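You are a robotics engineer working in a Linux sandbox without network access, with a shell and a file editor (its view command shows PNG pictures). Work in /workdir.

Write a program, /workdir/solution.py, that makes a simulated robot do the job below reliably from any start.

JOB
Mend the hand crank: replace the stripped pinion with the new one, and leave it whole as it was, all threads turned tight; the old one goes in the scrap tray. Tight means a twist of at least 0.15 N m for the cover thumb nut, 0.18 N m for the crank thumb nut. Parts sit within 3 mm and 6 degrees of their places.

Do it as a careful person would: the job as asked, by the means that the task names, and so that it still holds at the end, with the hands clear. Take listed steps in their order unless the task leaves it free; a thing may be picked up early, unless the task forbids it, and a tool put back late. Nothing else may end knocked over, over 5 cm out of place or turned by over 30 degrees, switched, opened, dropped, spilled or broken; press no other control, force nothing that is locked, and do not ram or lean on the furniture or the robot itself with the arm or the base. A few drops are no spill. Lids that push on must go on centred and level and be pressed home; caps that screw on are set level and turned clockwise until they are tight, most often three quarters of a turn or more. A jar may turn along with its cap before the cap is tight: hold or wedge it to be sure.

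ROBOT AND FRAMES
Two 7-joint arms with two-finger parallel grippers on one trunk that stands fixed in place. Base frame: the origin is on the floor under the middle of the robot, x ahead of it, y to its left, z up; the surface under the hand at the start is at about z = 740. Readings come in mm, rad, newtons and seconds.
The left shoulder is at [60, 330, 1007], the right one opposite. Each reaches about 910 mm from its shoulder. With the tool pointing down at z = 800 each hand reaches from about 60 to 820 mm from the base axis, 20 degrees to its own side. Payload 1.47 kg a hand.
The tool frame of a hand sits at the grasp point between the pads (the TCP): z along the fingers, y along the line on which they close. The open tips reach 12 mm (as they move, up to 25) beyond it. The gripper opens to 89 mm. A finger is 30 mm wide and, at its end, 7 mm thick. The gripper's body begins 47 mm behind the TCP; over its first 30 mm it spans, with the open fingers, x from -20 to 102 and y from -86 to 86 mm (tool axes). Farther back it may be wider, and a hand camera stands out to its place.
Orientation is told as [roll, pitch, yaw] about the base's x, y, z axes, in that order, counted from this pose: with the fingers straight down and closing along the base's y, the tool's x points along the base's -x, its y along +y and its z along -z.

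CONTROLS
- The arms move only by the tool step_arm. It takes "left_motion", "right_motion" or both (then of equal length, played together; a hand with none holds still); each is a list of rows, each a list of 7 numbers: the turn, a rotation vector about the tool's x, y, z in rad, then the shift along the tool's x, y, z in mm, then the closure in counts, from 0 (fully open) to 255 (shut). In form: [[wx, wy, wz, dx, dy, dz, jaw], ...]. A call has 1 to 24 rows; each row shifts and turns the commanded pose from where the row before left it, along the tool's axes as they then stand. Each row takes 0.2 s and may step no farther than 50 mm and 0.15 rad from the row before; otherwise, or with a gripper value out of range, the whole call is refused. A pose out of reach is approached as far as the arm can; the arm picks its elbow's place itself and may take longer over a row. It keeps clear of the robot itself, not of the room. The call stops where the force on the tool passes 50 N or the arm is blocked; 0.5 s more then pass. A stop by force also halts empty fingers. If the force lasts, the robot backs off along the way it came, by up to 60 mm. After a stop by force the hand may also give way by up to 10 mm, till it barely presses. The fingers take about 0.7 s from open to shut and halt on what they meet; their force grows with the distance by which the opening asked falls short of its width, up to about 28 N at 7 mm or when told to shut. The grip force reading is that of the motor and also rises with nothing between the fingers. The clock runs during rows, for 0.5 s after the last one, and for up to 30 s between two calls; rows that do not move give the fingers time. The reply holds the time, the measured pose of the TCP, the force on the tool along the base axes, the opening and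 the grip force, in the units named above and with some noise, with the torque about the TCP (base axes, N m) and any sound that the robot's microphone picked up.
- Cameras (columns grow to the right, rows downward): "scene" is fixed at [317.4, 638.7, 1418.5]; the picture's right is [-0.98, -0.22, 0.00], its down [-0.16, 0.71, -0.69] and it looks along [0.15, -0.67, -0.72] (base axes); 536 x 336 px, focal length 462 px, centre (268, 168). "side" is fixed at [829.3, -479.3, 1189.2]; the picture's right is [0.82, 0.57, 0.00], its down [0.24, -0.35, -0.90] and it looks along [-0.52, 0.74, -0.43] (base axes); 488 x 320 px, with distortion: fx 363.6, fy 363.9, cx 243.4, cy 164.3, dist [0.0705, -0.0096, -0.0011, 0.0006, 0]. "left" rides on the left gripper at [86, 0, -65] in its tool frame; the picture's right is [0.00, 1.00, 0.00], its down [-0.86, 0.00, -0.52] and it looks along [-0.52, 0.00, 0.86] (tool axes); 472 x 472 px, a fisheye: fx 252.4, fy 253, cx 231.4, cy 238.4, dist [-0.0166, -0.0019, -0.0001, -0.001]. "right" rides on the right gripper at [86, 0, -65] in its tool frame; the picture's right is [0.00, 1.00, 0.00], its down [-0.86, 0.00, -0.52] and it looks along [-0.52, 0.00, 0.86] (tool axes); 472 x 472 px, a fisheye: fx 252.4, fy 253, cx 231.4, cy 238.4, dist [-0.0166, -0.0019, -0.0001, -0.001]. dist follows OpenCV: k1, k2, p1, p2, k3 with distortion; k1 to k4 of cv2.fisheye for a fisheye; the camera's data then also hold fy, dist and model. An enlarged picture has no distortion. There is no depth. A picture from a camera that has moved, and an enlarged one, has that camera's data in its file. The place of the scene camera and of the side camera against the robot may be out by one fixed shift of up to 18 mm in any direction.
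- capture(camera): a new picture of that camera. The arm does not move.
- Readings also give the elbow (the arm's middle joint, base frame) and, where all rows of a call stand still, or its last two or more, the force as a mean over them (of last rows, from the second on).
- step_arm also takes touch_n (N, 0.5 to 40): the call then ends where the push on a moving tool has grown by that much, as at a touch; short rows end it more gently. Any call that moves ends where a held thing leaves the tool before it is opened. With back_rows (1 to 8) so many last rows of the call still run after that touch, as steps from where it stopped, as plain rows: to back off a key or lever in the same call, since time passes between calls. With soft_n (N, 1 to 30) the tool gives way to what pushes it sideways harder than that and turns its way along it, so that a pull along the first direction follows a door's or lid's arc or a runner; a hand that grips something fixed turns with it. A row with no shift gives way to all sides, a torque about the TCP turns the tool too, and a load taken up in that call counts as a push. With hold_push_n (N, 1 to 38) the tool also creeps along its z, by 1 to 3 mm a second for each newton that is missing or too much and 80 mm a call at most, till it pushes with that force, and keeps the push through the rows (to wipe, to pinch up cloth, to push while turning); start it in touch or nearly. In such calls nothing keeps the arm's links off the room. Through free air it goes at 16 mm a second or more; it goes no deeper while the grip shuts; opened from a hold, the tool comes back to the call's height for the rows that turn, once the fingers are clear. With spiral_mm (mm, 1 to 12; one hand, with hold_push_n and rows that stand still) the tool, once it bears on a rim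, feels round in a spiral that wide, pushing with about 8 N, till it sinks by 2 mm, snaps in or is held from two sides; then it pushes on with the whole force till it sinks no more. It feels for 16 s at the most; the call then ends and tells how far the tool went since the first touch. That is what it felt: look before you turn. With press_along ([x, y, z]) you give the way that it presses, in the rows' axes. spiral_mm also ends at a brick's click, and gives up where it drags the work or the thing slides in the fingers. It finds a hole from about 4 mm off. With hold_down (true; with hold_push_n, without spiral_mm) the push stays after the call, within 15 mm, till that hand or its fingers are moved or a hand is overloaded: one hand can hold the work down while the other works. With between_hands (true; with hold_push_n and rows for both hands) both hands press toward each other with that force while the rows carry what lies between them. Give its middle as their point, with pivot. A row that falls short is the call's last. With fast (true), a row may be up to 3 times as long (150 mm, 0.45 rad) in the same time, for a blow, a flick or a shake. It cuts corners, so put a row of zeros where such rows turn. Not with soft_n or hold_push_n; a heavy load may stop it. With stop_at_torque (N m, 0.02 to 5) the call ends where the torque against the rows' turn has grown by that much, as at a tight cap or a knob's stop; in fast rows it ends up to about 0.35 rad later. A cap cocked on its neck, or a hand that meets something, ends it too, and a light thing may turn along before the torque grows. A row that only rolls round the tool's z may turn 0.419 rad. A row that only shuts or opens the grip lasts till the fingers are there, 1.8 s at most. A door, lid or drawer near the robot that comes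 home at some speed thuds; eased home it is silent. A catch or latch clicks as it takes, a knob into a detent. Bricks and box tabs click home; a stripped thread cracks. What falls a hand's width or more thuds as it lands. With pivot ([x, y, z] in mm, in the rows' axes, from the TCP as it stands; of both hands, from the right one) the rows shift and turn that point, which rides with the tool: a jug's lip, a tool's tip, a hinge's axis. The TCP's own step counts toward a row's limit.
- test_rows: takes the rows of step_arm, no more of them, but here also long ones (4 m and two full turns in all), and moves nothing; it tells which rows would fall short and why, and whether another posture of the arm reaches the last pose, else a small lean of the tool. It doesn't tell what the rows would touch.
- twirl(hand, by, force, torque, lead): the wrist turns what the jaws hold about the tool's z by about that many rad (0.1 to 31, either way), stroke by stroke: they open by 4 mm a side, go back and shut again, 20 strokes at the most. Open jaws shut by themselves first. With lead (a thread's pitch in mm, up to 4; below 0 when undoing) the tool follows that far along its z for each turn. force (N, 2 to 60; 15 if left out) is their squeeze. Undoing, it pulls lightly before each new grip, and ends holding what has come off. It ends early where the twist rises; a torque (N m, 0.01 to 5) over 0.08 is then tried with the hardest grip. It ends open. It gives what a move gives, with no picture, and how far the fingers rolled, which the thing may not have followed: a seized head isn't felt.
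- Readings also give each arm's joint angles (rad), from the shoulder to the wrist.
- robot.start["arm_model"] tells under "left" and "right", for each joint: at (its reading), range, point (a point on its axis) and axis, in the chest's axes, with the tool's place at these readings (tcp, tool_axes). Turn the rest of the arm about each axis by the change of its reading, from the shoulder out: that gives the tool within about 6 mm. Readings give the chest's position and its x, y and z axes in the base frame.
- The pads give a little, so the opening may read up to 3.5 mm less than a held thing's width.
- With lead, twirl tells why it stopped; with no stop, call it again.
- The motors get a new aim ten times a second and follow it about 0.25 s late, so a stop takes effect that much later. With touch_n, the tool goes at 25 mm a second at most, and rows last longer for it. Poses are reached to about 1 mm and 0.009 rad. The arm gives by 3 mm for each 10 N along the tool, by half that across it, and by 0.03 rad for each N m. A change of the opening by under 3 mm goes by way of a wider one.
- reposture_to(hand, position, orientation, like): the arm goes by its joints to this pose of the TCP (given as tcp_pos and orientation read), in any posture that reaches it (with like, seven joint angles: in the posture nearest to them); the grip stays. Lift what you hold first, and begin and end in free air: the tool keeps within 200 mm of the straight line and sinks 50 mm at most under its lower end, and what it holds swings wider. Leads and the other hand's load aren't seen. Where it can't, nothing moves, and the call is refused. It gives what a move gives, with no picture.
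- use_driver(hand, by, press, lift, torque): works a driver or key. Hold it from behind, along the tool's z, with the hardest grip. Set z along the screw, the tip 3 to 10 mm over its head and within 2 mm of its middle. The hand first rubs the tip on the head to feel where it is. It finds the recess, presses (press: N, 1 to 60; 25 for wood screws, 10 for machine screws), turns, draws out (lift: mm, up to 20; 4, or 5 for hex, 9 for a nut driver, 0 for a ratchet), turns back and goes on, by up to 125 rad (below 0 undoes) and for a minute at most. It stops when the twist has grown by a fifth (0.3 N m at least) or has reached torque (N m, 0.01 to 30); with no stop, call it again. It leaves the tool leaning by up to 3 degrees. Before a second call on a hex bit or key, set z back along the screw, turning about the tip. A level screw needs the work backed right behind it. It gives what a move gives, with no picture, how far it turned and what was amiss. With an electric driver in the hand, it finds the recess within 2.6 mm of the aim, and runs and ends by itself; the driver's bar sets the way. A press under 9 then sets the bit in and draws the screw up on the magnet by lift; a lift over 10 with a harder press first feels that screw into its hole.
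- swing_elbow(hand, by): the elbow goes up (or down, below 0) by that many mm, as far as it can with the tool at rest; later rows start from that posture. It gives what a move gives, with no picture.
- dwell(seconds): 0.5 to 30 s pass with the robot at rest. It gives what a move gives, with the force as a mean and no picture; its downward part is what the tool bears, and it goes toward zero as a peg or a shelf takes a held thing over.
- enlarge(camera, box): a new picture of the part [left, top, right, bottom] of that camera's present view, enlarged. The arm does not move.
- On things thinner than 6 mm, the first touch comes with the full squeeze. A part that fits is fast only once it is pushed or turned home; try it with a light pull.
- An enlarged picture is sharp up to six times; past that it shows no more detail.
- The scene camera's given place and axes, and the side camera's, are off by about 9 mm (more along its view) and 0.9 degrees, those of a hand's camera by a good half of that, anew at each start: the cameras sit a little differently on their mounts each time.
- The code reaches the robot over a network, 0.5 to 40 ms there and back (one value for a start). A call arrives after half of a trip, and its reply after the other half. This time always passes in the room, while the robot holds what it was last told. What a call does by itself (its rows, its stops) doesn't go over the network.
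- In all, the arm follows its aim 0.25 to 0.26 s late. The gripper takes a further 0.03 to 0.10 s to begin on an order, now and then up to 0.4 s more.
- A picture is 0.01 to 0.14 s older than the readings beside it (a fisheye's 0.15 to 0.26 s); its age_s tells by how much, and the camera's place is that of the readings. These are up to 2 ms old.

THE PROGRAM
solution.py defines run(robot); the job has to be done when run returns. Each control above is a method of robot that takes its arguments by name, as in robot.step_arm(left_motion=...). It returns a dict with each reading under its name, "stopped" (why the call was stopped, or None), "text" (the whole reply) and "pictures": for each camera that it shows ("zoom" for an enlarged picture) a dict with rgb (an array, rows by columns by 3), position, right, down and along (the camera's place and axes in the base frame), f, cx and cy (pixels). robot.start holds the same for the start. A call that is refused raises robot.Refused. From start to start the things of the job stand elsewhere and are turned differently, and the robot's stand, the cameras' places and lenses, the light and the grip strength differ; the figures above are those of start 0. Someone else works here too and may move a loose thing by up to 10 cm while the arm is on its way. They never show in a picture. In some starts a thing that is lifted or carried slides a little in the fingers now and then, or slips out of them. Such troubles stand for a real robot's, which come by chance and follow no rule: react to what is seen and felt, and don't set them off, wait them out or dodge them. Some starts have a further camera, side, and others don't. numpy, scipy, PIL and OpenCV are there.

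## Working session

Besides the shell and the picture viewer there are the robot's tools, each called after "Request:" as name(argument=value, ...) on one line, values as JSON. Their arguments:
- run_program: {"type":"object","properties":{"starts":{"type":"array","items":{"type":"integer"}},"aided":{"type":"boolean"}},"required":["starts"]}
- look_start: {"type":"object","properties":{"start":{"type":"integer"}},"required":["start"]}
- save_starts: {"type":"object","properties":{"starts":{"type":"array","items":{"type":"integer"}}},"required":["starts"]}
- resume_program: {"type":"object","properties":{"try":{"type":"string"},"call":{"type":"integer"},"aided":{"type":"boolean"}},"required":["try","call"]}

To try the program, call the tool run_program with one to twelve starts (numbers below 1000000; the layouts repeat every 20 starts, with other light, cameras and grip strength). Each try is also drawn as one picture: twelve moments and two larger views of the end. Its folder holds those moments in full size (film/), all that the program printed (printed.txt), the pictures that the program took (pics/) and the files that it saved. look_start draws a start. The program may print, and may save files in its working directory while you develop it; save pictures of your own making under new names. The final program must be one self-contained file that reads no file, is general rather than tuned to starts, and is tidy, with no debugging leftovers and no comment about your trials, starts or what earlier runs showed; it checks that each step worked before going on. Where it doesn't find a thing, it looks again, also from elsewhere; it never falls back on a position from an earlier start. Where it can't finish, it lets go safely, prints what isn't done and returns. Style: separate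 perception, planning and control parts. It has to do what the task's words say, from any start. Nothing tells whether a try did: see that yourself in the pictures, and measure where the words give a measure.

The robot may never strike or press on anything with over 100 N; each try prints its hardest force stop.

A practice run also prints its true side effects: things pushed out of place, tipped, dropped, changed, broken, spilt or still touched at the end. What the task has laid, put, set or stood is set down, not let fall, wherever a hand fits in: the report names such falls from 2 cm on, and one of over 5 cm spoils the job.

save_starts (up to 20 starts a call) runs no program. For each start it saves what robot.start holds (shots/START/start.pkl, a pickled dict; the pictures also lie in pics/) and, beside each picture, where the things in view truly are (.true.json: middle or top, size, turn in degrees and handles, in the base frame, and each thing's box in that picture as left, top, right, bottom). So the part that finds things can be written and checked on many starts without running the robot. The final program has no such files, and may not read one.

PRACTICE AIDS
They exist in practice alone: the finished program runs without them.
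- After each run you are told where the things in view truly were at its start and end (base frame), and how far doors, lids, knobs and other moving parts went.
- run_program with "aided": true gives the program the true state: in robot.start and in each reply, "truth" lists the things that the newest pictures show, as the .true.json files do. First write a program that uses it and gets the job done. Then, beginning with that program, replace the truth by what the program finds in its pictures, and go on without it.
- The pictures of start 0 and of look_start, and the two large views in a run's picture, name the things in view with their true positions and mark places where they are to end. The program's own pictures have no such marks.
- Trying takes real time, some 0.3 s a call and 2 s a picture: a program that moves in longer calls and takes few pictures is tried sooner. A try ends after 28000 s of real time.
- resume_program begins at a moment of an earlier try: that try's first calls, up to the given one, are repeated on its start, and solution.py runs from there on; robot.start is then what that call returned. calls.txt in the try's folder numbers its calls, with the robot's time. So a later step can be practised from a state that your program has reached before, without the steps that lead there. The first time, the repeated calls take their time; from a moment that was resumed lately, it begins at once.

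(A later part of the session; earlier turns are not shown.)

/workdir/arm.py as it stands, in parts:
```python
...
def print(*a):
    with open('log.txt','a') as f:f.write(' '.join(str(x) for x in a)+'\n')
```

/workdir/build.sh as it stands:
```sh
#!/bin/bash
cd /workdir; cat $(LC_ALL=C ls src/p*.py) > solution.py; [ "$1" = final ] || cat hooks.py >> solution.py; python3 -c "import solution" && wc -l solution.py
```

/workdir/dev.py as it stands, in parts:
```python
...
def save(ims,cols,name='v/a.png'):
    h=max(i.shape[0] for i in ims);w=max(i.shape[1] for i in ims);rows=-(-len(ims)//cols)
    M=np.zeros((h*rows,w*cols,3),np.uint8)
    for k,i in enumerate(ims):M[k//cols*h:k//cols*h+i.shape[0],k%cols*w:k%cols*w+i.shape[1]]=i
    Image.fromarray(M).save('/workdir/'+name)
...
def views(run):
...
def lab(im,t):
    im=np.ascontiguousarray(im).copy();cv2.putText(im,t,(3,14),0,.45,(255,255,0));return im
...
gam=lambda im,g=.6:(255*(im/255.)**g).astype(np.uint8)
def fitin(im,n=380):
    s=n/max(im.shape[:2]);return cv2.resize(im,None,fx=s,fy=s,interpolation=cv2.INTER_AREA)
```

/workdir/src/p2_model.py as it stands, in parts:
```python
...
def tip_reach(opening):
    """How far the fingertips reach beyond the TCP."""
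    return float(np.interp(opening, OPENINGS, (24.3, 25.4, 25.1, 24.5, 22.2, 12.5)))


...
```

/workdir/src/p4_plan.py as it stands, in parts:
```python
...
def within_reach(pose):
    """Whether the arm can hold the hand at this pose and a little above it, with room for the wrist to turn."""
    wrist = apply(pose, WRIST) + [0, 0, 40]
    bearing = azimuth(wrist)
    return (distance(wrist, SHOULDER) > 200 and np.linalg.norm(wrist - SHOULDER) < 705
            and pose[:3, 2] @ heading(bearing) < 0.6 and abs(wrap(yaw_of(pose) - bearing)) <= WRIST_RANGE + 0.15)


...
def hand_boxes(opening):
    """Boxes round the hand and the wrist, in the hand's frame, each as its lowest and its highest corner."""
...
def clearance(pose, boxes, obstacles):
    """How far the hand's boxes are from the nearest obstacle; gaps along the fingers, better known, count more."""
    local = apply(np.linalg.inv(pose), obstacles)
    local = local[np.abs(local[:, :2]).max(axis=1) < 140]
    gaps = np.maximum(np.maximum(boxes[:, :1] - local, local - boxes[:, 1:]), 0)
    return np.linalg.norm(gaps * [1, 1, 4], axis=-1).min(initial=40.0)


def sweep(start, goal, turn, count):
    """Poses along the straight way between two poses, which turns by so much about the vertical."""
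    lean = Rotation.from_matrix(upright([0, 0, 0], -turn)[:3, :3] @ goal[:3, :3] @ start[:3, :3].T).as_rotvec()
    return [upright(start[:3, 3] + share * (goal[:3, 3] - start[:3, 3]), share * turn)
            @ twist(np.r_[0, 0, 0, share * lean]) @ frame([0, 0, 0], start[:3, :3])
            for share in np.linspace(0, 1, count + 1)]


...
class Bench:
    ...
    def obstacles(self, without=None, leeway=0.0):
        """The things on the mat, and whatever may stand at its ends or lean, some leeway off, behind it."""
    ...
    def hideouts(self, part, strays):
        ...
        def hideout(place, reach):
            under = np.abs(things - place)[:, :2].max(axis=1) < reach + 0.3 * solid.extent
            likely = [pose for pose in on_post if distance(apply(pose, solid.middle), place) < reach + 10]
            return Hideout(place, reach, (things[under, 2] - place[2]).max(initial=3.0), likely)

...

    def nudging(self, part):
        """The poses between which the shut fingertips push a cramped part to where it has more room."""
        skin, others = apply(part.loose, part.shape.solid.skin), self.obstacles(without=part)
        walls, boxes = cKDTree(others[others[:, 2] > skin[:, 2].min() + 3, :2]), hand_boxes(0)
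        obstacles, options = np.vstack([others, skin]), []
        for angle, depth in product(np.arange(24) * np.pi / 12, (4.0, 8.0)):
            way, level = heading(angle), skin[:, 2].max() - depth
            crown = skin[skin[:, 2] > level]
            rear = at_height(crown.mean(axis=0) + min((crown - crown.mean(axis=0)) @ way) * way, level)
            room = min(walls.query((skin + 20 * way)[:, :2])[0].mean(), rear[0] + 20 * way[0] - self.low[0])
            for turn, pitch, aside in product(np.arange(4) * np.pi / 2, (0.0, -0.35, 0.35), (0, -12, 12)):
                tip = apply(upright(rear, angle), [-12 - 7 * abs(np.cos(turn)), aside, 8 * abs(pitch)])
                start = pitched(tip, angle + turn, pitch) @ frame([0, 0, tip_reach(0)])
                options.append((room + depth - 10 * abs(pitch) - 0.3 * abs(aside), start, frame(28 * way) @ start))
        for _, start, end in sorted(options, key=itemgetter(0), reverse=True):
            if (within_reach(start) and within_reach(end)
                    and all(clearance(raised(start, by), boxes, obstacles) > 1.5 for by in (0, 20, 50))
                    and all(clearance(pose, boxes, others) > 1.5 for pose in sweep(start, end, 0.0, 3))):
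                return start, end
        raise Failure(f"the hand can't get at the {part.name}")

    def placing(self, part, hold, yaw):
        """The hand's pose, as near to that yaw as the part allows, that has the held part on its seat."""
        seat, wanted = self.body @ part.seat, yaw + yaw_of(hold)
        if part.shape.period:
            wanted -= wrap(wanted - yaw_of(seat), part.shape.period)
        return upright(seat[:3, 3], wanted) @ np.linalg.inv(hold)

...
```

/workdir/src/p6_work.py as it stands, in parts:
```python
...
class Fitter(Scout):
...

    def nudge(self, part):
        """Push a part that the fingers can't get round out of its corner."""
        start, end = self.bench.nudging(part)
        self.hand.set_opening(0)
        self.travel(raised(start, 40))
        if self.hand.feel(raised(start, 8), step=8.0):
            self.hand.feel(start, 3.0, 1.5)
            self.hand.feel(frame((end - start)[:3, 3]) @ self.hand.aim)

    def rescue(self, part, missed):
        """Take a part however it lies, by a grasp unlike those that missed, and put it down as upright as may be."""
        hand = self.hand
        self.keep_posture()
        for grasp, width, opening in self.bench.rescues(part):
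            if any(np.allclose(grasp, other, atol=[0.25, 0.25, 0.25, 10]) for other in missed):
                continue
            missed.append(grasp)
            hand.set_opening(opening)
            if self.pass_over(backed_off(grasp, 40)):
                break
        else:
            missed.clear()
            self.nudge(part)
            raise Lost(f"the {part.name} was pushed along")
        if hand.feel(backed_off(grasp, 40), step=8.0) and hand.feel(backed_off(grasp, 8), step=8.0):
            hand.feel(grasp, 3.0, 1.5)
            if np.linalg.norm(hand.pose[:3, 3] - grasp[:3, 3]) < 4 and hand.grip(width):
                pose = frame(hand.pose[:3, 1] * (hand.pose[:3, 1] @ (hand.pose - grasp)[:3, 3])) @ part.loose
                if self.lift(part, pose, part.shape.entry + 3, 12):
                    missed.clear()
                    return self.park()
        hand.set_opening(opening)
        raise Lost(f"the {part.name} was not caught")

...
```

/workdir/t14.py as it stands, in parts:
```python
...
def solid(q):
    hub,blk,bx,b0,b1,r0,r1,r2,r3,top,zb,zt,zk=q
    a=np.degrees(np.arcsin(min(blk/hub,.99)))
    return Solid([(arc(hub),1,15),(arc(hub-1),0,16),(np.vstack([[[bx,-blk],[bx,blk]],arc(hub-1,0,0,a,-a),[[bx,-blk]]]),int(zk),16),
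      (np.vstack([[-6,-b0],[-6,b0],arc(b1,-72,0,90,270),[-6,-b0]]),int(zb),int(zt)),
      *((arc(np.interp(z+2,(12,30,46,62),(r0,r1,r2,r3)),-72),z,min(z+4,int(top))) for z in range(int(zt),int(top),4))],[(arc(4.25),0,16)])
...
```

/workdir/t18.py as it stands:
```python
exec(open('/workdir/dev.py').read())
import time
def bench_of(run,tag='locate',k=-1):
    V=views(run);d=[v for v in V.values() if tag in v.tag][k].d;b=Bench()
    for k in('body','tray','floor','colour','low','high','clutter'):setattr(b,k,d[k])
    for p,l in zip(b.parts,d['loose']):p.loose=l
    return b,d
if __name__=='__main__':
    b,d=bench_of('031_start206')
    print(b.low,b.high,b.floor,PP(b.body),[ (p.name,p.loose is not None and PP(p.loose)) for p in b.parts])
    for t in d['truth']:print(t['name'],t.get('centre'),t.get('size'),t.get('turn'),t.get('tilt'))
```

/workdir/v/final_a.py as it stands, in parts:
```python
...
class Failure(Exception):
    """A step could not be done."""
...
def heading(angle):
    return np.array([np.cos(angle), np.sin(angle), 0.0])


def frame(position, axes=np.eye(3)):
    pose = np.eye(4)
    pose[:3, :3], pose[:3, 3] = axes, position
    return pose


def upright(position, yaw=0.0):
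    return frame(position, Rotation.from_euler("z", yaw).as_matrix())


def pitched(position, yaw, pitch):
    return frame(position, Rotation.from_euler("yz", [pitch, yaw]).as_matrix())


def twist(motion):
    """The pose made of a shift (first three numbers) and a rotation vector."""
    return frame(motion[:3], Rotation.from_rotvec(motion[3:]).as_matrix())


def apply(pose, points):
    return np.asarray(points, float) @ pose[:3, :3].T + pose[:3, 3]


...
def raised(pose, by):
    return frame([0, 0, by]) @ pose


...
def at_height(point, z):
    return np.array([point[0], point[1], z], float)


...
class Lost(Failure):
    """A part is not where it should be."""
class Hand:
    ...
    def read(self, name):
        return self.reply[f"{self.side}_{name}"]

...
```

```bash
cd /workdir && cat > t22.py <<'EOF'
from t18 import *
b,d=bench_of('033_start219');part=b.crank_nut;part.loose=frame([534.7,47.2,757.6],Rotation.from_euler('xyz',[18.9,38.1,108.1],degrees=True).as_matrix())
skin,others=apply(part.loose,part.shape.solid.skin),b.obstacles(without=part);boxes=hand_boxes(0);obs=np.vstack([others,skin])
print(skin[:,2].max(),skin[skin[:,2]>skin[:,2].max()-4].mean(0),part.loose[:3,2])
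res=[]
for angle,depth in product(np.radians([60,75,90,105,120,135,150]),(4.,8.)):
    way,level=heading(angle),skin[:,2].max()-depth;crown=skin[skin[:,2]>level];rear=at_height(crown.mean(0)+min((crown-crown.mean(0))@way)*way,level)
    for turn,pitch,aside,roll in product(np.arange(4)*np.pi/2,(0,-.35,.35,-.6,.6),(0,-12,12),(0,-.35,.35)):
        tip=apply(upright(rear,angle),[-12-7*abs(np.cos(turn)),aside,8*abs(pitch)+4*abs(roll)])
        s=pitched(tip,angle+turn,pitch)@twist([0,0,0,roll,0,0])@frame([0,0,tip_reach(0)]);e=frame(28*way)@s
        if not within_reach(s):continue
        a=min(clearance(raised(s,by),boxes,obs) for by in(0,20,50))
        if a<=0:continue
        c=min(clearance(p,boxes,others) for p in sweep(s,e,0.,3))
        if c>0:res.append((round(min(a,c),1),round(np.degrees(angle)),depth,round(np.degrees(turn)),pitch,aside,roll))
for r in sorted(res)[::-1][:25]:print(r)
EOF
python3 t22.py
```

```text
776.213448791939 [535.15  47.69 774.42] [0.13 0.66 0.74]
(np.float64(9.7), 60, 4.0, 270, -0.6, 12, 0)
(np.float64(7.4), 60, 4.0, 270, -0.6, 12, 0.35)
(np.float64(7.3), 60, 4.0, 180, 0.35, 12, 0.35)
(np.float64(7.3), 60, 4.0, 0, -0.35, 12, -0.35)
(np.float64(4.8), 60, 8.0, 270, -0.6, 12, 0)
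(np.float64(3.8), 75, 4.0, 180, -0.35, 12, 0.35)
(np.float64(3.8), 75, 4.0, 0, 0.35, 12, -0.35)
(np.float64(3.8), 60, 8.0, 270, -0.6, 12, 0.35)
(np.float64(3.5), 75, 4.0, 270, -0.6, 12, 0)
(np.float64(3.5), 75, 4.0, 90, 0.6, 12, 0)
(np.float64(2.3), 60, 4.0, 270, -0.35, 12, 0.35)
(np.float64(2.2), 60, 8.0, 270, -0.35, 12, 0.35)
(np.float64(2.2), 60, 4.0, 180, 0.6, 12, 0.35)
(np.float64(2.2), 60, 4.0, 0, -0.6, 12, -0.35)
(np.float64(2.0), 60, 8.0, 180, 0, 12, 0.35)
(np.float64(2.0), 60, 8.0, 0, 0, 12, -0.35)
(np.float64(1.7), 75, 4.0, 270, -0.6, 12, 0.35)
(np.float64(1.7), 75, 4.0, 180, -0.6, 12, 0.35)
(np.float64(1.7), 75, 4.0, 90, 0.6, 12, -0.35)
(np.float64(1.7), 75, 4.0, 0, 0.6, 12, -0.35)
(np.float64(1.0), 75, 4.0, 180, 0, 12, 0.35)
(np.float64(1.0), 75, 4.0, 0, 0, 12, -0.35)
(np.float64(0.8), 75, 8.0, 270, -0.6, 12, 0)
(np.float64(0.8), 75, 8.0, 90, 0.6, 12, 0)
(np.float64(0.8), 60, 4.0, 180, 0, 12, 0.35)
```

```bash
cd /workdir && cp src/p4_plan.py v/p4_with_nudge.py && python3 - <<'EOF'
def rep(a,b):
    global s
    assert s.count(a)==1,(s.count(a),a)
    s=s.replace(a,b)
p='src/p4_plan.py';s=open(p).read()
i=s.index('    def nudging(self');j=s.index('    def placing(self');s=s[:i]+s[j:]
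open(p,'w').write(s)
p='src/p6_work.py';s=open(p).read()
i=s.index('    def nudge(self');j=s.index('    def rescue(self');s=s[:i]+s[j:]
rep('''            missed.clear()
            self.nudge(part)
            raise Lost(f"the {part.name} was pushed along")
''','''            raise Failure(f"the hand can't get at the {part.name}")
''')
open(p,'w').write(s)
EOF
diff -r src_bak_031 src | grep -c '^[<>]'; awk 'length>120{print FILENAME": "FNR": "length}' src/*; grep -n "find_tumbled" runs/033_start215/log.txt | sed 's/  */ /g' | cut -c1-130 | awk 'NR<=8 || /m=0.[5-9]/'
```

```text
137
400: 461.4 #340 < find_tumbled v55 COVER [405. 102.] H22 m=0.69 = (405.9 97.5 787.0 | -177.1 -2.6 48.0)
440: 560.5 #380 < find_tumbled v62 COVER [ 342. -112.] H3 m=0.47 = (356.6 -77.5 794.1 | -89.5 -28.8 -100.2)
445: 594.2 #392 < find_tumbled v66 COVER [431. -32.] H22 m=0.18 = (469.5 11.6 791.8 | 63.8 -54.3 -34.6)
450: 620.1 #404 < find_tumbled v70 COVER [319. 24.] H16 m=0.16 = (307.8 62.3 824.3 | 64.0 23.6 -100.7)
455: 646.9 #416 < find_tumbled v74 COVER [431. 24.] H22 m=0.17 = (472.6 19.9 820.9 | -152.8 46.3 82.2)
464: 681.4 #431 < find_tumbled v78 COVER [487. -32.] H22 m=0.18 = (485.0 -6.8 790.7 | 165.5 1.1 145.9)
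469: 711.5 #443 < find_tumbled v82 COVER [487. 24.] H22 m=0.19 = (481.9 5.8 787.5 | 173.7 8.2 104.4)
478: 743.5 #458 < find_tumbled v86 COVER [319. 80.] H16 m=0.25 = (311.0 117.5 827.2 | 60.2 25.7 -103.9)
605:1237.8 #695 < find_tumbled v152 COVER [ 341. -112.] H3 m=0.59 = (356.8 -77.3 793.9 | -90.0 -8.7 -99.5)
860:2079.2 #1076 < find_tumbled v254 PINION [344. -24.] H23 m=0.74 = (345.1 -23.5 751.7 | -0.6 -1.0 69.8)
```

```bash
cd /workdir && python3 - <<'EOF'
def rep(a,b):
    global s
    assert s.count(a)==1,(s.count(a),a)
    s=s.replace(a,b)
p='src/p4_plan.py';s=open(p).read()
rep("for pose in on_post if distance","for pose in (part.loose, *on_post) if distance")
open(p,'w').write(s)
EOF
echo '{"chaos":0.45,"until":1300,"seed":5}' > cfg.json && ./build.sh
```

```text
2093 solution.py
```

Request:
run_program(starts=[220,222,223,224,225,227,228,230,234,237])

```text
start 220: the program ran to its end; ended at 320 s after 181 calls; force stops 0; side effects: none; picture: runs/035_start220/film.png
truly, at the start (base frame, mm): hand crank body middle [464.0, 231.0, 796.0], turned -64.0 degrees; new pinion middle [500.0, 78.0, 760.0], turned 137.0 degrees; gear cover middle [469.0, 221.0, 793.0], turned -64.0 degrees; crank arm middle [453.0, 254.0, 843.0], turned -64.0 degrees; cover thumb nut middle [447.0, 173.0, 806.0], turned -64.0 degrees; cover thumb nut middle [521.0, 208.0, 806.0], turned -64.0 degrees; crank thumb nut middle [464.0, 232.0, 835.0], turned -64.0 degrees; scrap top [500.0, -89.0, 756.0], turned 104.0 degrees; scrap tray middle [500.0, -89.0, 763.0], turned 104.0 degrees; hand crank board middle [425.0, 90.0, 755.0], turned -90.0 degrees; red t-shirt middle [615.0, 626.0, 776.0]; cream mending basket middle [610.0, 624.0, 770.0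], turned -90.0 degrees; hand crank leaflet middle [725.0, 82.0, 873.0], turned -96.0 degrees
truly, at the end (base frame, mm): hand crank body middle [464.0, 231.0, 796.0], turned -64.0 degrees; large gear middle [464.0, 232.0, 795.0], turned -64.0 degrees; new pinion middle [500.0, 78.0, 760.0], turned 137.0 degrees; gear cover middle [469.0, 221.0, 793.0], turned -64.0 degrees; crank arm middle [457.0, 234.0, 800.0], turned -47.0 degrees; cover thumb nut middle [447.0, 172.0, 806.0], turned -64.0 degrees; cover thumb nut middle [521.0, 208.0, 806.0], turned -64.0 degrees; crank thumb nut middle [358.0, 194.0, 759.0], turned -153.0 degrees; scrap top [500.0, -89.0, 756.0], turned 104.0 degrees; hand crank board middle [425.0, 90.0, 755.0], turned -90.0 degrees; folded blue shorts middle [370.0, -622.0, 763.0], turned -90.0 degrees; hand crank leaflet middle [725.0, 82.0, 873.0], turned -96.0 degrees; folded blue shorts middle [356.0, -630.0, 747.0], turned -91.0 degrees; scrap tray middle [500.0, -89.0, 763.0], turned 104.0 degrees; blue shorts middle [596.0, -445.0, 771.0]
Stopped: the hand can't get at the crank arm. Not done: taking off the crank arm; taking off the cover thumb nut; taking off the cover thumb nut; taking off the gear cover; scrapping the stripped pinion; putting on the new pinion; putting on the gear cover; putting on the cover thumb nut; putting on the cover thumb nut; putting on the crank arm; putting on the crank thumb nut; checking the crank.

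start 222: the program ran to its end; ended at 1463 s after 1015 calls; force stops 0; side effects: none; picture: runs/035_start222/film.png
truly, at the start (base frame, mm): hand crank body middle [497.0, 214.0, 796.0], turned -114.0 degrees; new pinion middle [385.0, 64.0, 760.0], turned 17.0 degrees; gear cover middle [492.0, 204.0, 793.0], turned -114.0 degrees; crank arm middle [508.0, 238.0, 843.0], turned -114.0 degrees; cover thumb nut middle [441.0, 190.0, 806.0], turned -114.0 degrees; cover thumb nut middle [516.0, 156.0, 806.0], turned -114.0 degrees; crank thumb nut middle [498.0, 215.0, 835.0], turned -114.0 degrees; scrap top [482.0, -96.0, 756.0], turned 99.0 degrees; scrap tray middle [482.0, -96.0, 763.0], turned 99.0 degrees; hand crank board middle [425.0, 90.0, 755.0], turned -90.0 degrees; red t-shirt middle [615.0, 626.0, 776.0]; cream mending basket middle [610.0, 624.0, 770.0], turned -90.0 degrees; hand crank leaflet middle [734.0, 101.0, 873.0], turned -92.0 degrees
truly, at the end (base frame, mm): hand crank body middle [495.0, 214.0, 796.0], turned -115.0 degrees; large gear middle [496.0, 215.0, 795.0], turned -115.0 degrees; new pinion middle [476.0, 172.0, 786.0], turned 25.0 degrees; gear cover middle [490.0, 204.0, 793.0], turned -115.0 degrees; crank arm middle [507.0, 238.0, 843.0], turned -116.0 degrees; cover thumb nut middle [439.0, 191.0, 806.0], turned 88.0 degrees; cover thumb nut middle [514.0, 156.0, 806.0], turned 110.0 degrees; crank thumb nut middle [496.0, 215.0, 835.0], turned 86.0 degrees; stripped pinion middle [482.0, -96.0, 764.0], turned 110.0 degrees; scrap top [482.0, -96.0, 756.0], turned 99.0 degrees; hand crank board middle [425.0, 90.0, 755.0], turned -90.0 degrees; hand crank leaflet middle [734.0, 101.0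, 873.0], turned -92.0 degrees; folded blue shorts middle [370.0, -622.0, 763.0], turned -90.0 degrees; folded blue shorts middle [356.0, -630.0, 747.0], turned -91.0 degrees; scrap tray middle [482.0, -96.0, 763.0], turned 99.0 degrees; red t-shirt middle [615.0, 626.0, 776.0]

start 223: the program ran to its end; ended at 1578 s after 1087 calls; force stops 0; side effects: none; picture: runs/035_start223/film.png
truly, at the start (base frame, mm): hand crank body middle [490.0, 309.0, 796.0], turned -115.0 degrees; new pinion middle [419.0, 3.0, 760.0], turned -56.0 degrees; gear cover middle [485.0, 299.0, 793.0], turned -115.0 degrees; crank arm middle [501.0, 333.0, 843.0], turned -115.0 degrees; cover thumb nut middle [434.0, 286.0, 806.0], turned -115.0 degrees; cover thumb nut middle [508.0, 251.0, 806.0], turned -115.0 degrees; crank thumb nut middle [490.0, 310.0, 835.0], turned -115.0 degrees; scrap top [314.0, -38.0, 756.0], turned -165.0 degrees; scrap tray middle [314.0, -38.0, 763.0], turned -165.0 degrees; hand crank board middle [425.0, 190.0, 755.0], turned -90.0 degrees; hand crank leaflet middle [721.0, 218.0, 873.0], turned -87.0 degrees
truly, at the end (base frame, mm): hand crank body middle [489.0, 311.0, 796.0], turned -115.0 degrees; large gear middle [490.0, 312.0, 795.0], turned -116.0 degrees; new pinion middle [469.0, 269.0, 786.0], turned -35.0 degrees; gear cover middle [485.0, 301.0, 793.0], turned -116.0 degrees; crank arm middle [501.0, 334.0, 843.0], turned -117.0 degrees; cover thumb nut middle [433.0, 288.0, 806.0], turned 82.0 degrees; cover thumb nut middle [507.0, 253.0, 806.0], turned 112.0 degrees; crank thumb nut middle [490.0, 312.0, 835.0], turned 85.0 degrees; stripped pinion middle [315.0, -37.0, 764.0], turned -16.0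 degrees; scrap top [314.0, -37.0, 756.0], turned -165.0 degrees; hand crank board middle [425.0, 191.0, 755.0], turned -90.0 degrees; hand crank leaflet middle [721.0, 218.0, 873.0], turned -87.0 degrees; folded blue shorts middle [370.0, -522.0, 763.0], turned -90.0 degrees; folded blue shorts middle [356.0, -530.0, 747.0], turned -91.0 degrees; red t-shirt middle [615.0, 726.0, 776.0]; cream mending basket middle [610.0, 724.0, 770.0], turned -90.0 degrees

start 224: the program ran to its end; ended at 1105 s after 719 calls; force stops 0; side effects: none; picture: runs/035_start224/film.png
truly, at the start (base frame, mm): hand crank body middle [642.0, 98.0, 796.0], turned -76.0 degrees; new pinion middle [657.0, -46.0, 760.0], turned 118.0 degrees; gear cover middle [645.0, 87.0, 793.0], turned -76.0 degrees; crank arm middle [636.0, 123.0, 843.0], turned -76.0 degrees; cover thumb nut middle [613.0, 44.0, 806.0], turned -76.0 degrees; cover thumb nut middle [693.0, 64.0, 806.0], turned -76.0 degrees; crank thumb nut middle [642.0, 99.0, 835.0], turned -76.0 degrees; scrap top [469.0, -93.0, 756.0], turned 180.0 degrees; scrap tray middle [469.0, -93.0, 763.0], turned 180.0 degrees; hand crank board middle [575.0, 140.0, 755.0], turned -90.0 degrees
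truly, at the end (base frame, mm): hand crank body middle [642.0, 99.0, 796.0], turned -76.0 degrees; large gear middle [642.0, 100.0, 795.0], turned -76.0 degrees; new pinion middle [654.0, 53.0, 786.0], turned 144.0 degrees; gear cover middle [646.0, 88.0, 793.0], turned -76.0 degrees; crank arm middle [508.0, 182.0, 782.0], turned -76.0 degrees; cover thumb nut middle [614.0, 45.0, 806.0], turned 117.0 degrees; cover thumb nut middle [656.0, 164.0, 759.0], turned 124.0 degrees; crank thumb nut middle [540.0, 70.0, 759.0], turned 147.0 degrees; stripped pinion middle [469.0, -93.0, 764.0], turned -90.0 degrees; scrap top [469.0, -93.0, 756.0], turned 180.0 degrees; hand crank board middle [575.0, 141.0, 755.0], turned -90.0 degrees; hand crank leaflet middle [859.0, 126.0, 873.0], turned -94.0 degrees; scrap tray middle [469.0, -93.0, 763.0], turned 180.0 degrees; folded blue shorts middle [520.0, -572.0, 763.0], turned -90.0 degrees; folded blue shorts middle [506.0, -580.0, 747.0], turned -91.0 degrees
Stopped: the hand can't get at the cover thumb nut. Not done: putting on the cover thumb nut; putting on the crank arm; putting on the crank thumb nut; checking the crank.

start 225: the program ran to its end; ended at 3601 s after 2060 calls; force stops 0; side effects: none; picture: runs/035_start225/film.png
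truly, at the start (base frame, mm): hand crank body middle [540.0, 149.0, 796.0], turned -122.0 degrees; new pinion middle [421.0, -69.0, 760.0], turned 14.0 degrees; gear cover middle [534.0, 139.0, 793.0], turned -122.0 degrees; crank arm middle [554.0, 171.0, 843.0], turned -122.0 degrees; cover thumb nut middle [482.0, 132.0, 806.0], turned -122.0 degrees; cover thumb nut middle [551.0, 89.0, 806.0], turned -122.0 degrees; crank thumb nut middle [541.0, 149.0, 835.0], turned -122.0 degrees; scrap top [365.0, 70.0, 756.0], turned 148.0 degrees; scrap tray middle [365.0, 70.0, 763.0], turned 148.0 degrees; hand crank board middle [475.0, 140.0, 755.0], turned -90.0 degrees; hand crank leaflet middle [767.0, 193.0, 873.0], turned -93.0 degrees; blue shorts middle [646.0, -395.0, 771.0]
truly, at the end (base frame, mm): hand crank body middle [540.0, 148.0, 796.0], turned -122.0 degrees; large gear middle [541.0, 149.0, 795.0], turned -122.0 degrees; new pinion middle [515.0, 109.0, 786.0], turned 18.0 degrees; gear cover middle [534.0, 138.0, 793.0], turned -122.0 degrees; crank arm middle [544.0, 311.0, 782.0], turned -150.0 degrees; cover thumb nut middle [306.0, 186.0, 753.0], turned 115.0 degrees; cover thumb nut middle [553.0, -9.0, 759.0], turned 102.0 degrees; crank thumb nut middle [462.0, 210.0, 759.0], turned 90.0 degrees; stripped pinion middle [366.0, 70.0, 764.0], turned -122.0 degrees; scrap top [365.0, 70.0, 756.0], turned 148.0 degrees; hand crank leaflet middle [772.0, 193.0, 873.0], turned -93.0 degrees; folded blue shorts middle [420.0, -572.0, 763.0], turned -90.0 degrees; hand crank board middle [475.0, 140.0, 755.0], turned -90.0 degrees; folded blue shorts middle [406.0, -580.0, 747.0], turned -91.0 degrees; red t-shirt middle [665.0, 676.0, 776.0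]; cream mending basket middle [660.0, 674.0, 770.0], turned -90.0 degrees
Stopped: the cover thumb nut is not to be found. Not done: putting on the cover thumb nut; putting on the cover thumb nut; putting on the crank arm; putting on the crank thumb nut; checking the crank.

start 227: the program ran to its end; ended at 1703 s after 1148 calls; force stops 0; side effects: none; picture: runs/035_start227/film.png
truly, at the start (base frame, mm): hand crank body middle [631.0, 141.0, 796.0], turned -96.0 degrees; new pinion middle [696.0, 261.0, 760.0], turned -60.0 degrees; gear cover middle [630.0, 130.0, 793.0], turned -96.0 degrees; crank arm middle [633.0, 167.0, 843.0], turned -96.0 degrees; cover thumb nut middle [585.0, 100.0, 806.0], turned -96.0 degrees; cover thumb nut middle [667.0, 92.0, 806.0], turned -96.0 degrees; crank thumb nut middle [631.0, 142.0, 835.0], turned -96.0 degrees; scrap top [505.0, -50.0, 756.0], turned -90.0 degrees; hand crank board middle [575.0, 240.0, 755.0], turned -90.0 degrees; scrap tray middle [505.0, -50.0, 763.0], turned -90.0 degrees; blue shorts middle [746.0, -295.0, 771.0]; folded blue shorts middle [520.0, -472.0, 763.0], turned -90.0 degrees
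truly, at the end (base frame, mm): hand crank body middle [630.0, 140.0, 796.0], turned -96.0 degrees; large gear middle [630.0, 141.0, 795.0], turned -96.0 degrees; new pinion middle [625.0, 93.0, 786.0], turned -56.0 degrees; gear cover middle [629.0, 128.0, 793.0], turned -96.0 degrees; crank arm middle [633.0, 166.0, 843.0], turned -96.0 degrees; cover thumb nut middle [585.0, 99.0, 806.0], turned -143.0 degrees; cover thumb nut middle [667.0, 91.0, 806.0], turned -76.0 degrees; crank thumb nut middle [630.0, 141.0, 835.0], turned 106.0 degrees; stripped pinion middle [505.0, -50.0, 764.0], turned -40.0 degrees; scrap top [505.0, -50.0, 756.0], turned -90.0 degrees; hand crank board middle [575.0, 240.0, 755.0], turned -90.0 degrees; hand crank leaflet middle [878.0, 228.0, 873.0], turned -79.0 degrees; scrap tray middle [505.0, -50.0, 763.0], turned -90.0 degrees; folded blue shorts middle [520.0, -472.0, 763.0], turned -90.0 degrees; folded blue shorts middle [506.0, -481.0, 747.0], turned -91.0 degrees

start 228: the program ran to its end; ended at 1112 s after 665 calls; force stops 0; side effects: none; picture: runs/035_start228/film.png
truly, at the start (base frame, mm): hand crank body middle [450.0, 217.0, 796.0], turned -87.0 degrees; new pinion middle [463.0, -4.0, 760.0], turned 178.0 degrees; gear cover middle [451.0, 206.0, 793.0], turned -87.0 degrees; crank arm middle [449.0, 243.0, 843.0], turned -87.0 degrees; cover thumb nut middle [412.0, 170.0, 806.0], turned -87.0 degrees; cover thumb nut middle [494.0, 174.0, 806.0], turned -87.0 degrees; crank thumb nut middle [450.0, 218.0, 835.0], turned -87.0 degrees; scrap top [392.0, -100.0, 756.0], turned -90.0 degrees; scrap tray middle [392.0, -100.0, 763.0], turned -90.0 degrees; hand crank board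 middle [462.0, 190.0, 755.0], turned -90.0 degrees; hand crank leaflet middle [731.0, 201.0, 873.0], turned -90.0 degrees
truly, at the end (base frame, mm): hand crank body middle [451.0, 216.0, 796.0], turned -87.0 degrees; large gear middle [451.0, 217.0, 795.0], turned -86.0 degrees; new pinion middle [409.0, 2.0, 760.0], turned 161.0 degrees; gear cover middle [398.0, 361.0, 769.0], turned -140.0 degrees; crank arm middle [476.0, 443.0, 782.0], turned -29.0 degrees; cover thumb nut middle [460.0, 73.0, 759.0], turned 135.0 degrees; cover thumb nut middle [557.0, 121.0, 759.0], turned -109.0 degrees; crank thumb nut middle [557.0, 265.0, 759.0], turned 148.0 degrees; stripped pinion middle [418.0, 26.0, 760.0], turned -42.0 degrees; scrap top [392.0, -100.0, 756.0], turned -90.0 degrees; scrap tray middle [392.0, -100.0, 763.0], turned -90.0 degrees; hand crank board middle [462.0, 190.0, 755.0], turned -90.0 degrees; folded blue shorts middle [420.0, -522.0, 763.0], turned -90.0 degrees; folded blue shorts middle [406.0, -530.0, 747.0], turned -91.0 degrees; hand crank leaflet middle [731.0, 201.0, 873.0], turned -90.0 degrees
Stopped: the fingers don't get round the stripped pinion. Not done: scrapping the stripped pinion; putting on the new pinion; putting on the gear cover; putting on the cover thumb nut; putting on the cover thumb nut; putting on the crank arm; putting on the crank thumb nut; checking the crank.

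start 230: the program ran to its end; ended at 1474 s after 1015 calls; force stops 0; side effects: none; picture: runs/035_start230/film.png
truly, at the start (base frame, mm): hand crank body middle [382.0, 90.0, 796.0], turned -53.0 degrees; new pinion middle [321.0, -44.0, 760.0], turned 45.0 degrees; gear cover middle [389.0, 81.0, 793.0], turned -53.0 degrees; crank arm middle [366.0, 111.0, 843.0], turned -53.0 degrees; cover thumb nut middle [376.0, 30.0, 806.0], turned -53.0 degrees; cover thumb nut middle [442.0, 79.0, 806.0], turned -53.0 degrees; crank thumb nut middle [381.0, 91.0, 835.0], turned -53.0 degrees; scrap top [499.0, -95.0, 756.0], turned 58.0 degrees; scrap tray middle [499.0, -95.0, 763.0], turned 58.0 degrees; hand crank board middle [425.0, 90.0, 755.0], turned -90.0 degrees
truly, at the end (base frame, mm): hand crank body middle [381.0, 92.0, 796.0], turned -52.0 degrees; large gear middle [380.0, 93.0, 795.0], turned -52.0 degrees; new pinion middle [409.0, 55.0, 786.0], turned 48.0 degrees; gear cover middle [387.0, 83.0, 793.0], turned -52.0 degrees; crank arm middle [365.0, 112.0, 843.0], turned -53.0 degrees; cover thumb nut middle [376.0, 31.0, 806.0], turned 142.0 degrees; cover thumb nut middle [441.0, 82.0, 806.0], turned 141.0 degrees; crank thumb nut middle [380.0, 93.0, 835.0], turned 152.0 degrees; stripped pinion middle [499.0, -94.0, 764.0], turned -172.0 degrees; scrap top [499.0, -95.0, 756.0], turned 58.0 degrees; hand crank board middle [425.0, 90.0, 755.0], turned -90.0 degrees; scrap tray middle [499.0, -95.0, 763.0], turned 58.0 degrees; folded blue shorts middle [370.0, -622.0, 763.0], turned -90.0 degrees; folded blue shorts middle [356.0, -631.0, 747.0], turned -91.0 degrees; hand crank leaflet middle [749.0,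 79.0, 873.0], turned -89.0 degrees; blue shorts middle [596.0, -445.0, 771.0]

start 234: the program ran to its end; ended at 727 s after 478 calls; force stops 0; side effects: none; picture: runs/035_start234/film.png
truly, at the start (base frame, mm): hand crank body middle [391.0, 36.0, 796.0], turned -85.0 degrees; new pinion middle [558.0, 115.0, 760.0], turned 89.0 degrees; gear cover middle [392.0, 25.0, 793.0], turned -85.0 degrees; crank arm middle [389.0, 62.0, 843.0], turned -85.0 degrees; cover thumb nut middle [354.0, -12.0, 806.0], turned -85.0 degrees; cover thumb nut middle [436.0, -5.0, 806.0], turned -85.0 degrees; crank thumb nut middle [391.0, 37.0, 835.0], turned -85.0 degrees; scrap top [361.0, -126.0, 756.0], turned 161.0 degrees; scrap tray middle [361.0, -126.0, 763.0], turned 161.0 degrees; hand crank board middle [475.0, 40.0, 755.0], turned -90.0 degrees; hand crank leaflet middle [781.0, 68.0, 873.0], turned -101.0 degrees
truly, at the end (base frame, mm): hand crank body middle [391.0, 37.0, 796.0], turned -85.0 degrees; large gear middle [391.0, 38.0, 795.0], turned -85.0 degrees; new pinion middle [558.0, 115.0, 760.0], turned 89.0 degrees; gear cover middle [489.0, 243.0, 769.0], turned -84.0 degrees; crank arm middle [504.0, -59.0, 782.0], turned -85.0 degrees; cover thumb nut middle [391.0, 180.0, 759.0], turned 141.0 degrees; cover thumb nut middle [489.0, 131.0, 759.0], turned -175.0 degrees; crank thumb nut middle [506.0, 53.0, 759.0], turned 147.0 degrees; stripped pinion middle [347.0, -67.0, 764.0], turned -177.0 degrees; scrap top [361.0, -126.0, 756.0], turned 161.0 degrees; scrap tray middle [361.0, -126.0, 763.0], turned 161.0 degrees; hand crank board middle [475.0, 40.0, 755.0], turned -90.0 degrees; folded blue shorts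 middle [420.0, -672.0, 763.0], turned -90.0 degrees; folded blue shorts middle [406.0, -680.0, 747.0], turned -91.0 degrees
Stopped: the hand can't get at the stripped pinion. Not done: scrapping the stripped pinion; putting on the new pinion; putting on the gear cover; putting on the cover thumb nut; putting on the cover thumb nut; putting on the crank arm; putting on the crank thumb nut; checking the crank.

start 237: the program ran to its end; ended at 1467 s after 992 calls; force stops 0; side effects: none; picture: runs/035_start237/film.png
truly, at the start (base frame, mm): hand crank body middle [541.0, 170.0, 796.0], turned -95.0 degrees; new pinion middle [376.0, 143.0, 760.0], turned -145.0 degrees; gear cover middle [540.0, 159.0, 793.0], turned -95.0 degrees; crank arm middle [544.0, 196.0, 843.0], turned -95.0 degrees; cover thumb nut middle [497.0, 129.0, 806.0], turned -95.0 degrees; cover thumb nut middle [578.0, 122.0, 806.0], turned -95.0 degrees; crank thumb nut middle [541.0, 171.0, 835.0], turned -95.0 degrees; scrap top [427.0, -67.0, 756.0], turned -156.0 degrees; scrap tray middle [427.0, -67.0, 763.0], turned -156.0 degrees; hand crank board middle [475.0, 190.0, 755.0], turned -90.0 degrees; hand crank leaflet middle [747.0, 266.0, 873.0], turned -89.0 degrees
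truly, at the end (base frame, mm): hand crank body middle [543.0, 171.0, 796.0], turned -95.0 degrees; large gear middle [543.0, 172.0, 795.0], turned -95.0 degrees; new pinion middle [539.0, 124.0, 786.0], turned -155.0 degrees; gear cover middle [542.0, 160.0, 793.0], turned -95.0 degrees; crank arm middle [545.0, 196.0, 843.0], turned -96.0 degrees; cover thumb nut middle [498.0, 129.0, 806.0], turned -117.0 degrees; cover thumb nut middle [580.0, 122.0, 806.0], turned -68.0 degrees; crank thumb nut middle [543.0, 172.0, 835.0], turned -100.0 degrees; stripped pinion middle [428.0, -66.0, 764.0], turned -66.0 degrees; scrap top [428.0, -67.0, 756.0], turned -156.0 degrees; hand crank board middle [475.0, 190.0, 755.0], turned -90.0 degrees; hand crank leaflet middle [747.0, 266.0, 873.0], turned -89.0 degrees; folded blue shorts middle [420.0, -522.0, 763.0], turned -90.0 degrees; folded blue shorts middle [406.0, -530.0, 747.0], turned -91.0 degrees; scrap tray middle [428.0, -67.0, 763.0], turned -156.0 degrees
```

```bash
cd /workdir; rm -rf runs/035*/pics; for s in 220 224 225 228 234; do echo "--- $s"; grep  "CHAOS\|!!\|< locate\|leant" runs/035_start$s/log.txt | grep -v "Lost chaos" | sed 's/  */ /g' | cut -c1-140 | tail -9; done; echo; grep -c CHAOS runs/035*/log.txt | tr '\n' ' '
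```

```text
--- 220
 186.2 #131 CHAOS drop crank arm row 2/8 (457.1 187.5 854.8 | -0.1 -4.0 -64.0)
 288.8 #180 < locate = (453.4 196.6 817.1 | -117.2 -5.8 -46.9)
 288.8 #180 !! rescue Failure the hand can't get at the crank arm in recover/rescue
--- 224
 521.1 #354 CHAOS drop gear cover row 4/14 (635.3 195.4 853.9 | 0.1 -0.0 -75.8)
 553.4 #379 < locate = (635.8 208.8 763.6 | -13.9 -8.8 -75.1)
 597.6 #387 !! lift Lost a part slipped out of the fingers in recover/rescue/lift
 629.3 #411 < locate = (634.8 215.1 763.6 | -14.2 -8.3 -71.8)
 747.5 #478 CHAOS drop new pinion row 4/11 (656.6 -8.3 786.6 | 0.1 -0.0 29.9)
 784.9 #504 < locate = (655.7 -9.2 751.8 | -0.1 0.2 -42.1)
1041.2 #693 CHAOS drop cover thumb nut row 4/11 (642.8 223.7 791.6 | 0.1 0.0 -92.5)
1073.1 #717 < locate = (656.6 164.7 765.4 | 178.8 -2.1 -124.6)
1073.1 #717 !! rescue Failure the hand can't get at the cover thumb nut in recover/rescue
--- 225
 586.5 #429 < locate = (480.6 -75.5 751.3 | 0.9 0.0 10.7)
 650.8 #475 CHAOS drop gear cover row 9/12 (530.1 219.4 854.1 | 0.0 -0.0 -122.1)
 683.5 #499 < locate = (540.3 211.6 780.1 | 41.4 -6.6 -126.2)
 800.8 #568 CHAOS drop cover thumb nut row 4/5 (466.5 138.6 830.1 | 0.0 -0.0 -171.4)
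1210.5 #799 < locate = (671.4 102.2 757.0 | -82.2 71.0 -88.2)
1231.5 #804 !! rescue Lost the cover thumb nut was not caught in recover/rescue
2390.7 #1425 < locate = (690.8 83.4 753.0 | 68.6 1.8 -94.7)
2411.3 #1433 !! rescue Lost the cover thumb nut was not caught in recover/rescue
3586.7 #2058 !! locate Failure the cover thumb nut is not to be found in recover/locate
--- 228
 394.3 #228 !! set_down Lost the crank arm is not seen to stand in recover/rescue/park/set_down
 423.3 #251 < locate = (520.0 357.3 765.3 | -87.3 -4.3 -25.9)
 577.6 #339 CHAOS drop cover thumb nut row 0/4 (494.6 173.3 823.9 | 0.1 -0.1 128.9)
 612.1 #365 < locate = (494.4 173.5 804.9 | 0.3 0.3 -59.5)
 780.0 #486 CHAOS drop gear cover row 1/7 (443.4 239.7 853.9 | 0.1 0.1 -87.3)
 948.4 #562 < locate = (452.1 245.5 801.1 | 35.6 -20.6 -103.2)
1026.7 #597 CHAOS drop stripped pinion row 6/11 (419.7 23.3 791.1 | 0.1 0.0 -39.4)
1058.9 #622 < locate = (420.0 25.4 751.7 | -2.6 -2.1 39.7)
1108.3 #662 !! reach_for Failure the fingers don't get round the stripped pinion in scrap/take/reach_for
--- 234
 152.3 #107 CHAOS drop crank thumb nut row 1/6 (409.7 43.2 854.0 | -0.1 0.1 107.3)
 206.9 #145 < locate = (417.9 44.6 800.6 | -14.7 -2.6 -81.6)
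 368.3 #256 CHAOS drop cover thumb nut row 1/6 (443.9 15.5 824.0 | -0.0 -0.1 107.1)
 399.9 #281 < locate = (520.0 38.6 757.1 | -21.1 40.1 -49.7)
 561.4 #391 CHAOS drop gear cover row 4/10 (429.4 125.8 854.0 | -0.0 -0.0 -85.2)
 593.6 #416 < locate = (429.0 139.0 764.0 | -16.2 -3.7 -83.3)
 668.1 #451 CHAOS drop stripped pinion row 1/5 (387.0 -32.4 820.4 | -0.1 -0.1 -90.0)
 700.0 #476 < locate = (348.1 -74.2 762.1 | -88.9 40.3 4.5)
 700.0 #476 !! rescue Failure the hand can't get at the stripped pinion in recover/rescue

runs/035_start220/log.txt:1 runs/035_start222/log.txt:6 runs/035_start223/log.txt:5 runs/035_start224/log.txt:4 runs/035_start225/log.txt:4 runs/035_start227/log.txt:6 runs/035_start228/log.txt:5 runs/035_start230/log.txt:4 runs/035_start234/log.txt:4 runs/035_start237/log.txt:7 
```

```bash
cd /workdir && python3 - <<'EOF'
exec(open('/workdir/dev.py').read())
ims=[]
for s in(220,224,228,234):
    V=views('035_start%d'%s);ids=[i for i in sorted(V) if 'locate' in V[i].tag][-4:]
    if s==228:ids=ids[:2]+sorted(V)[-2:]
    ims+=[lab(fitin(gam(V[i].picture['rgb'],.75),280),'%d %d'%(s,i)) for i in ids]
save(ims,4)
EOF
```

```text
(no output)
```

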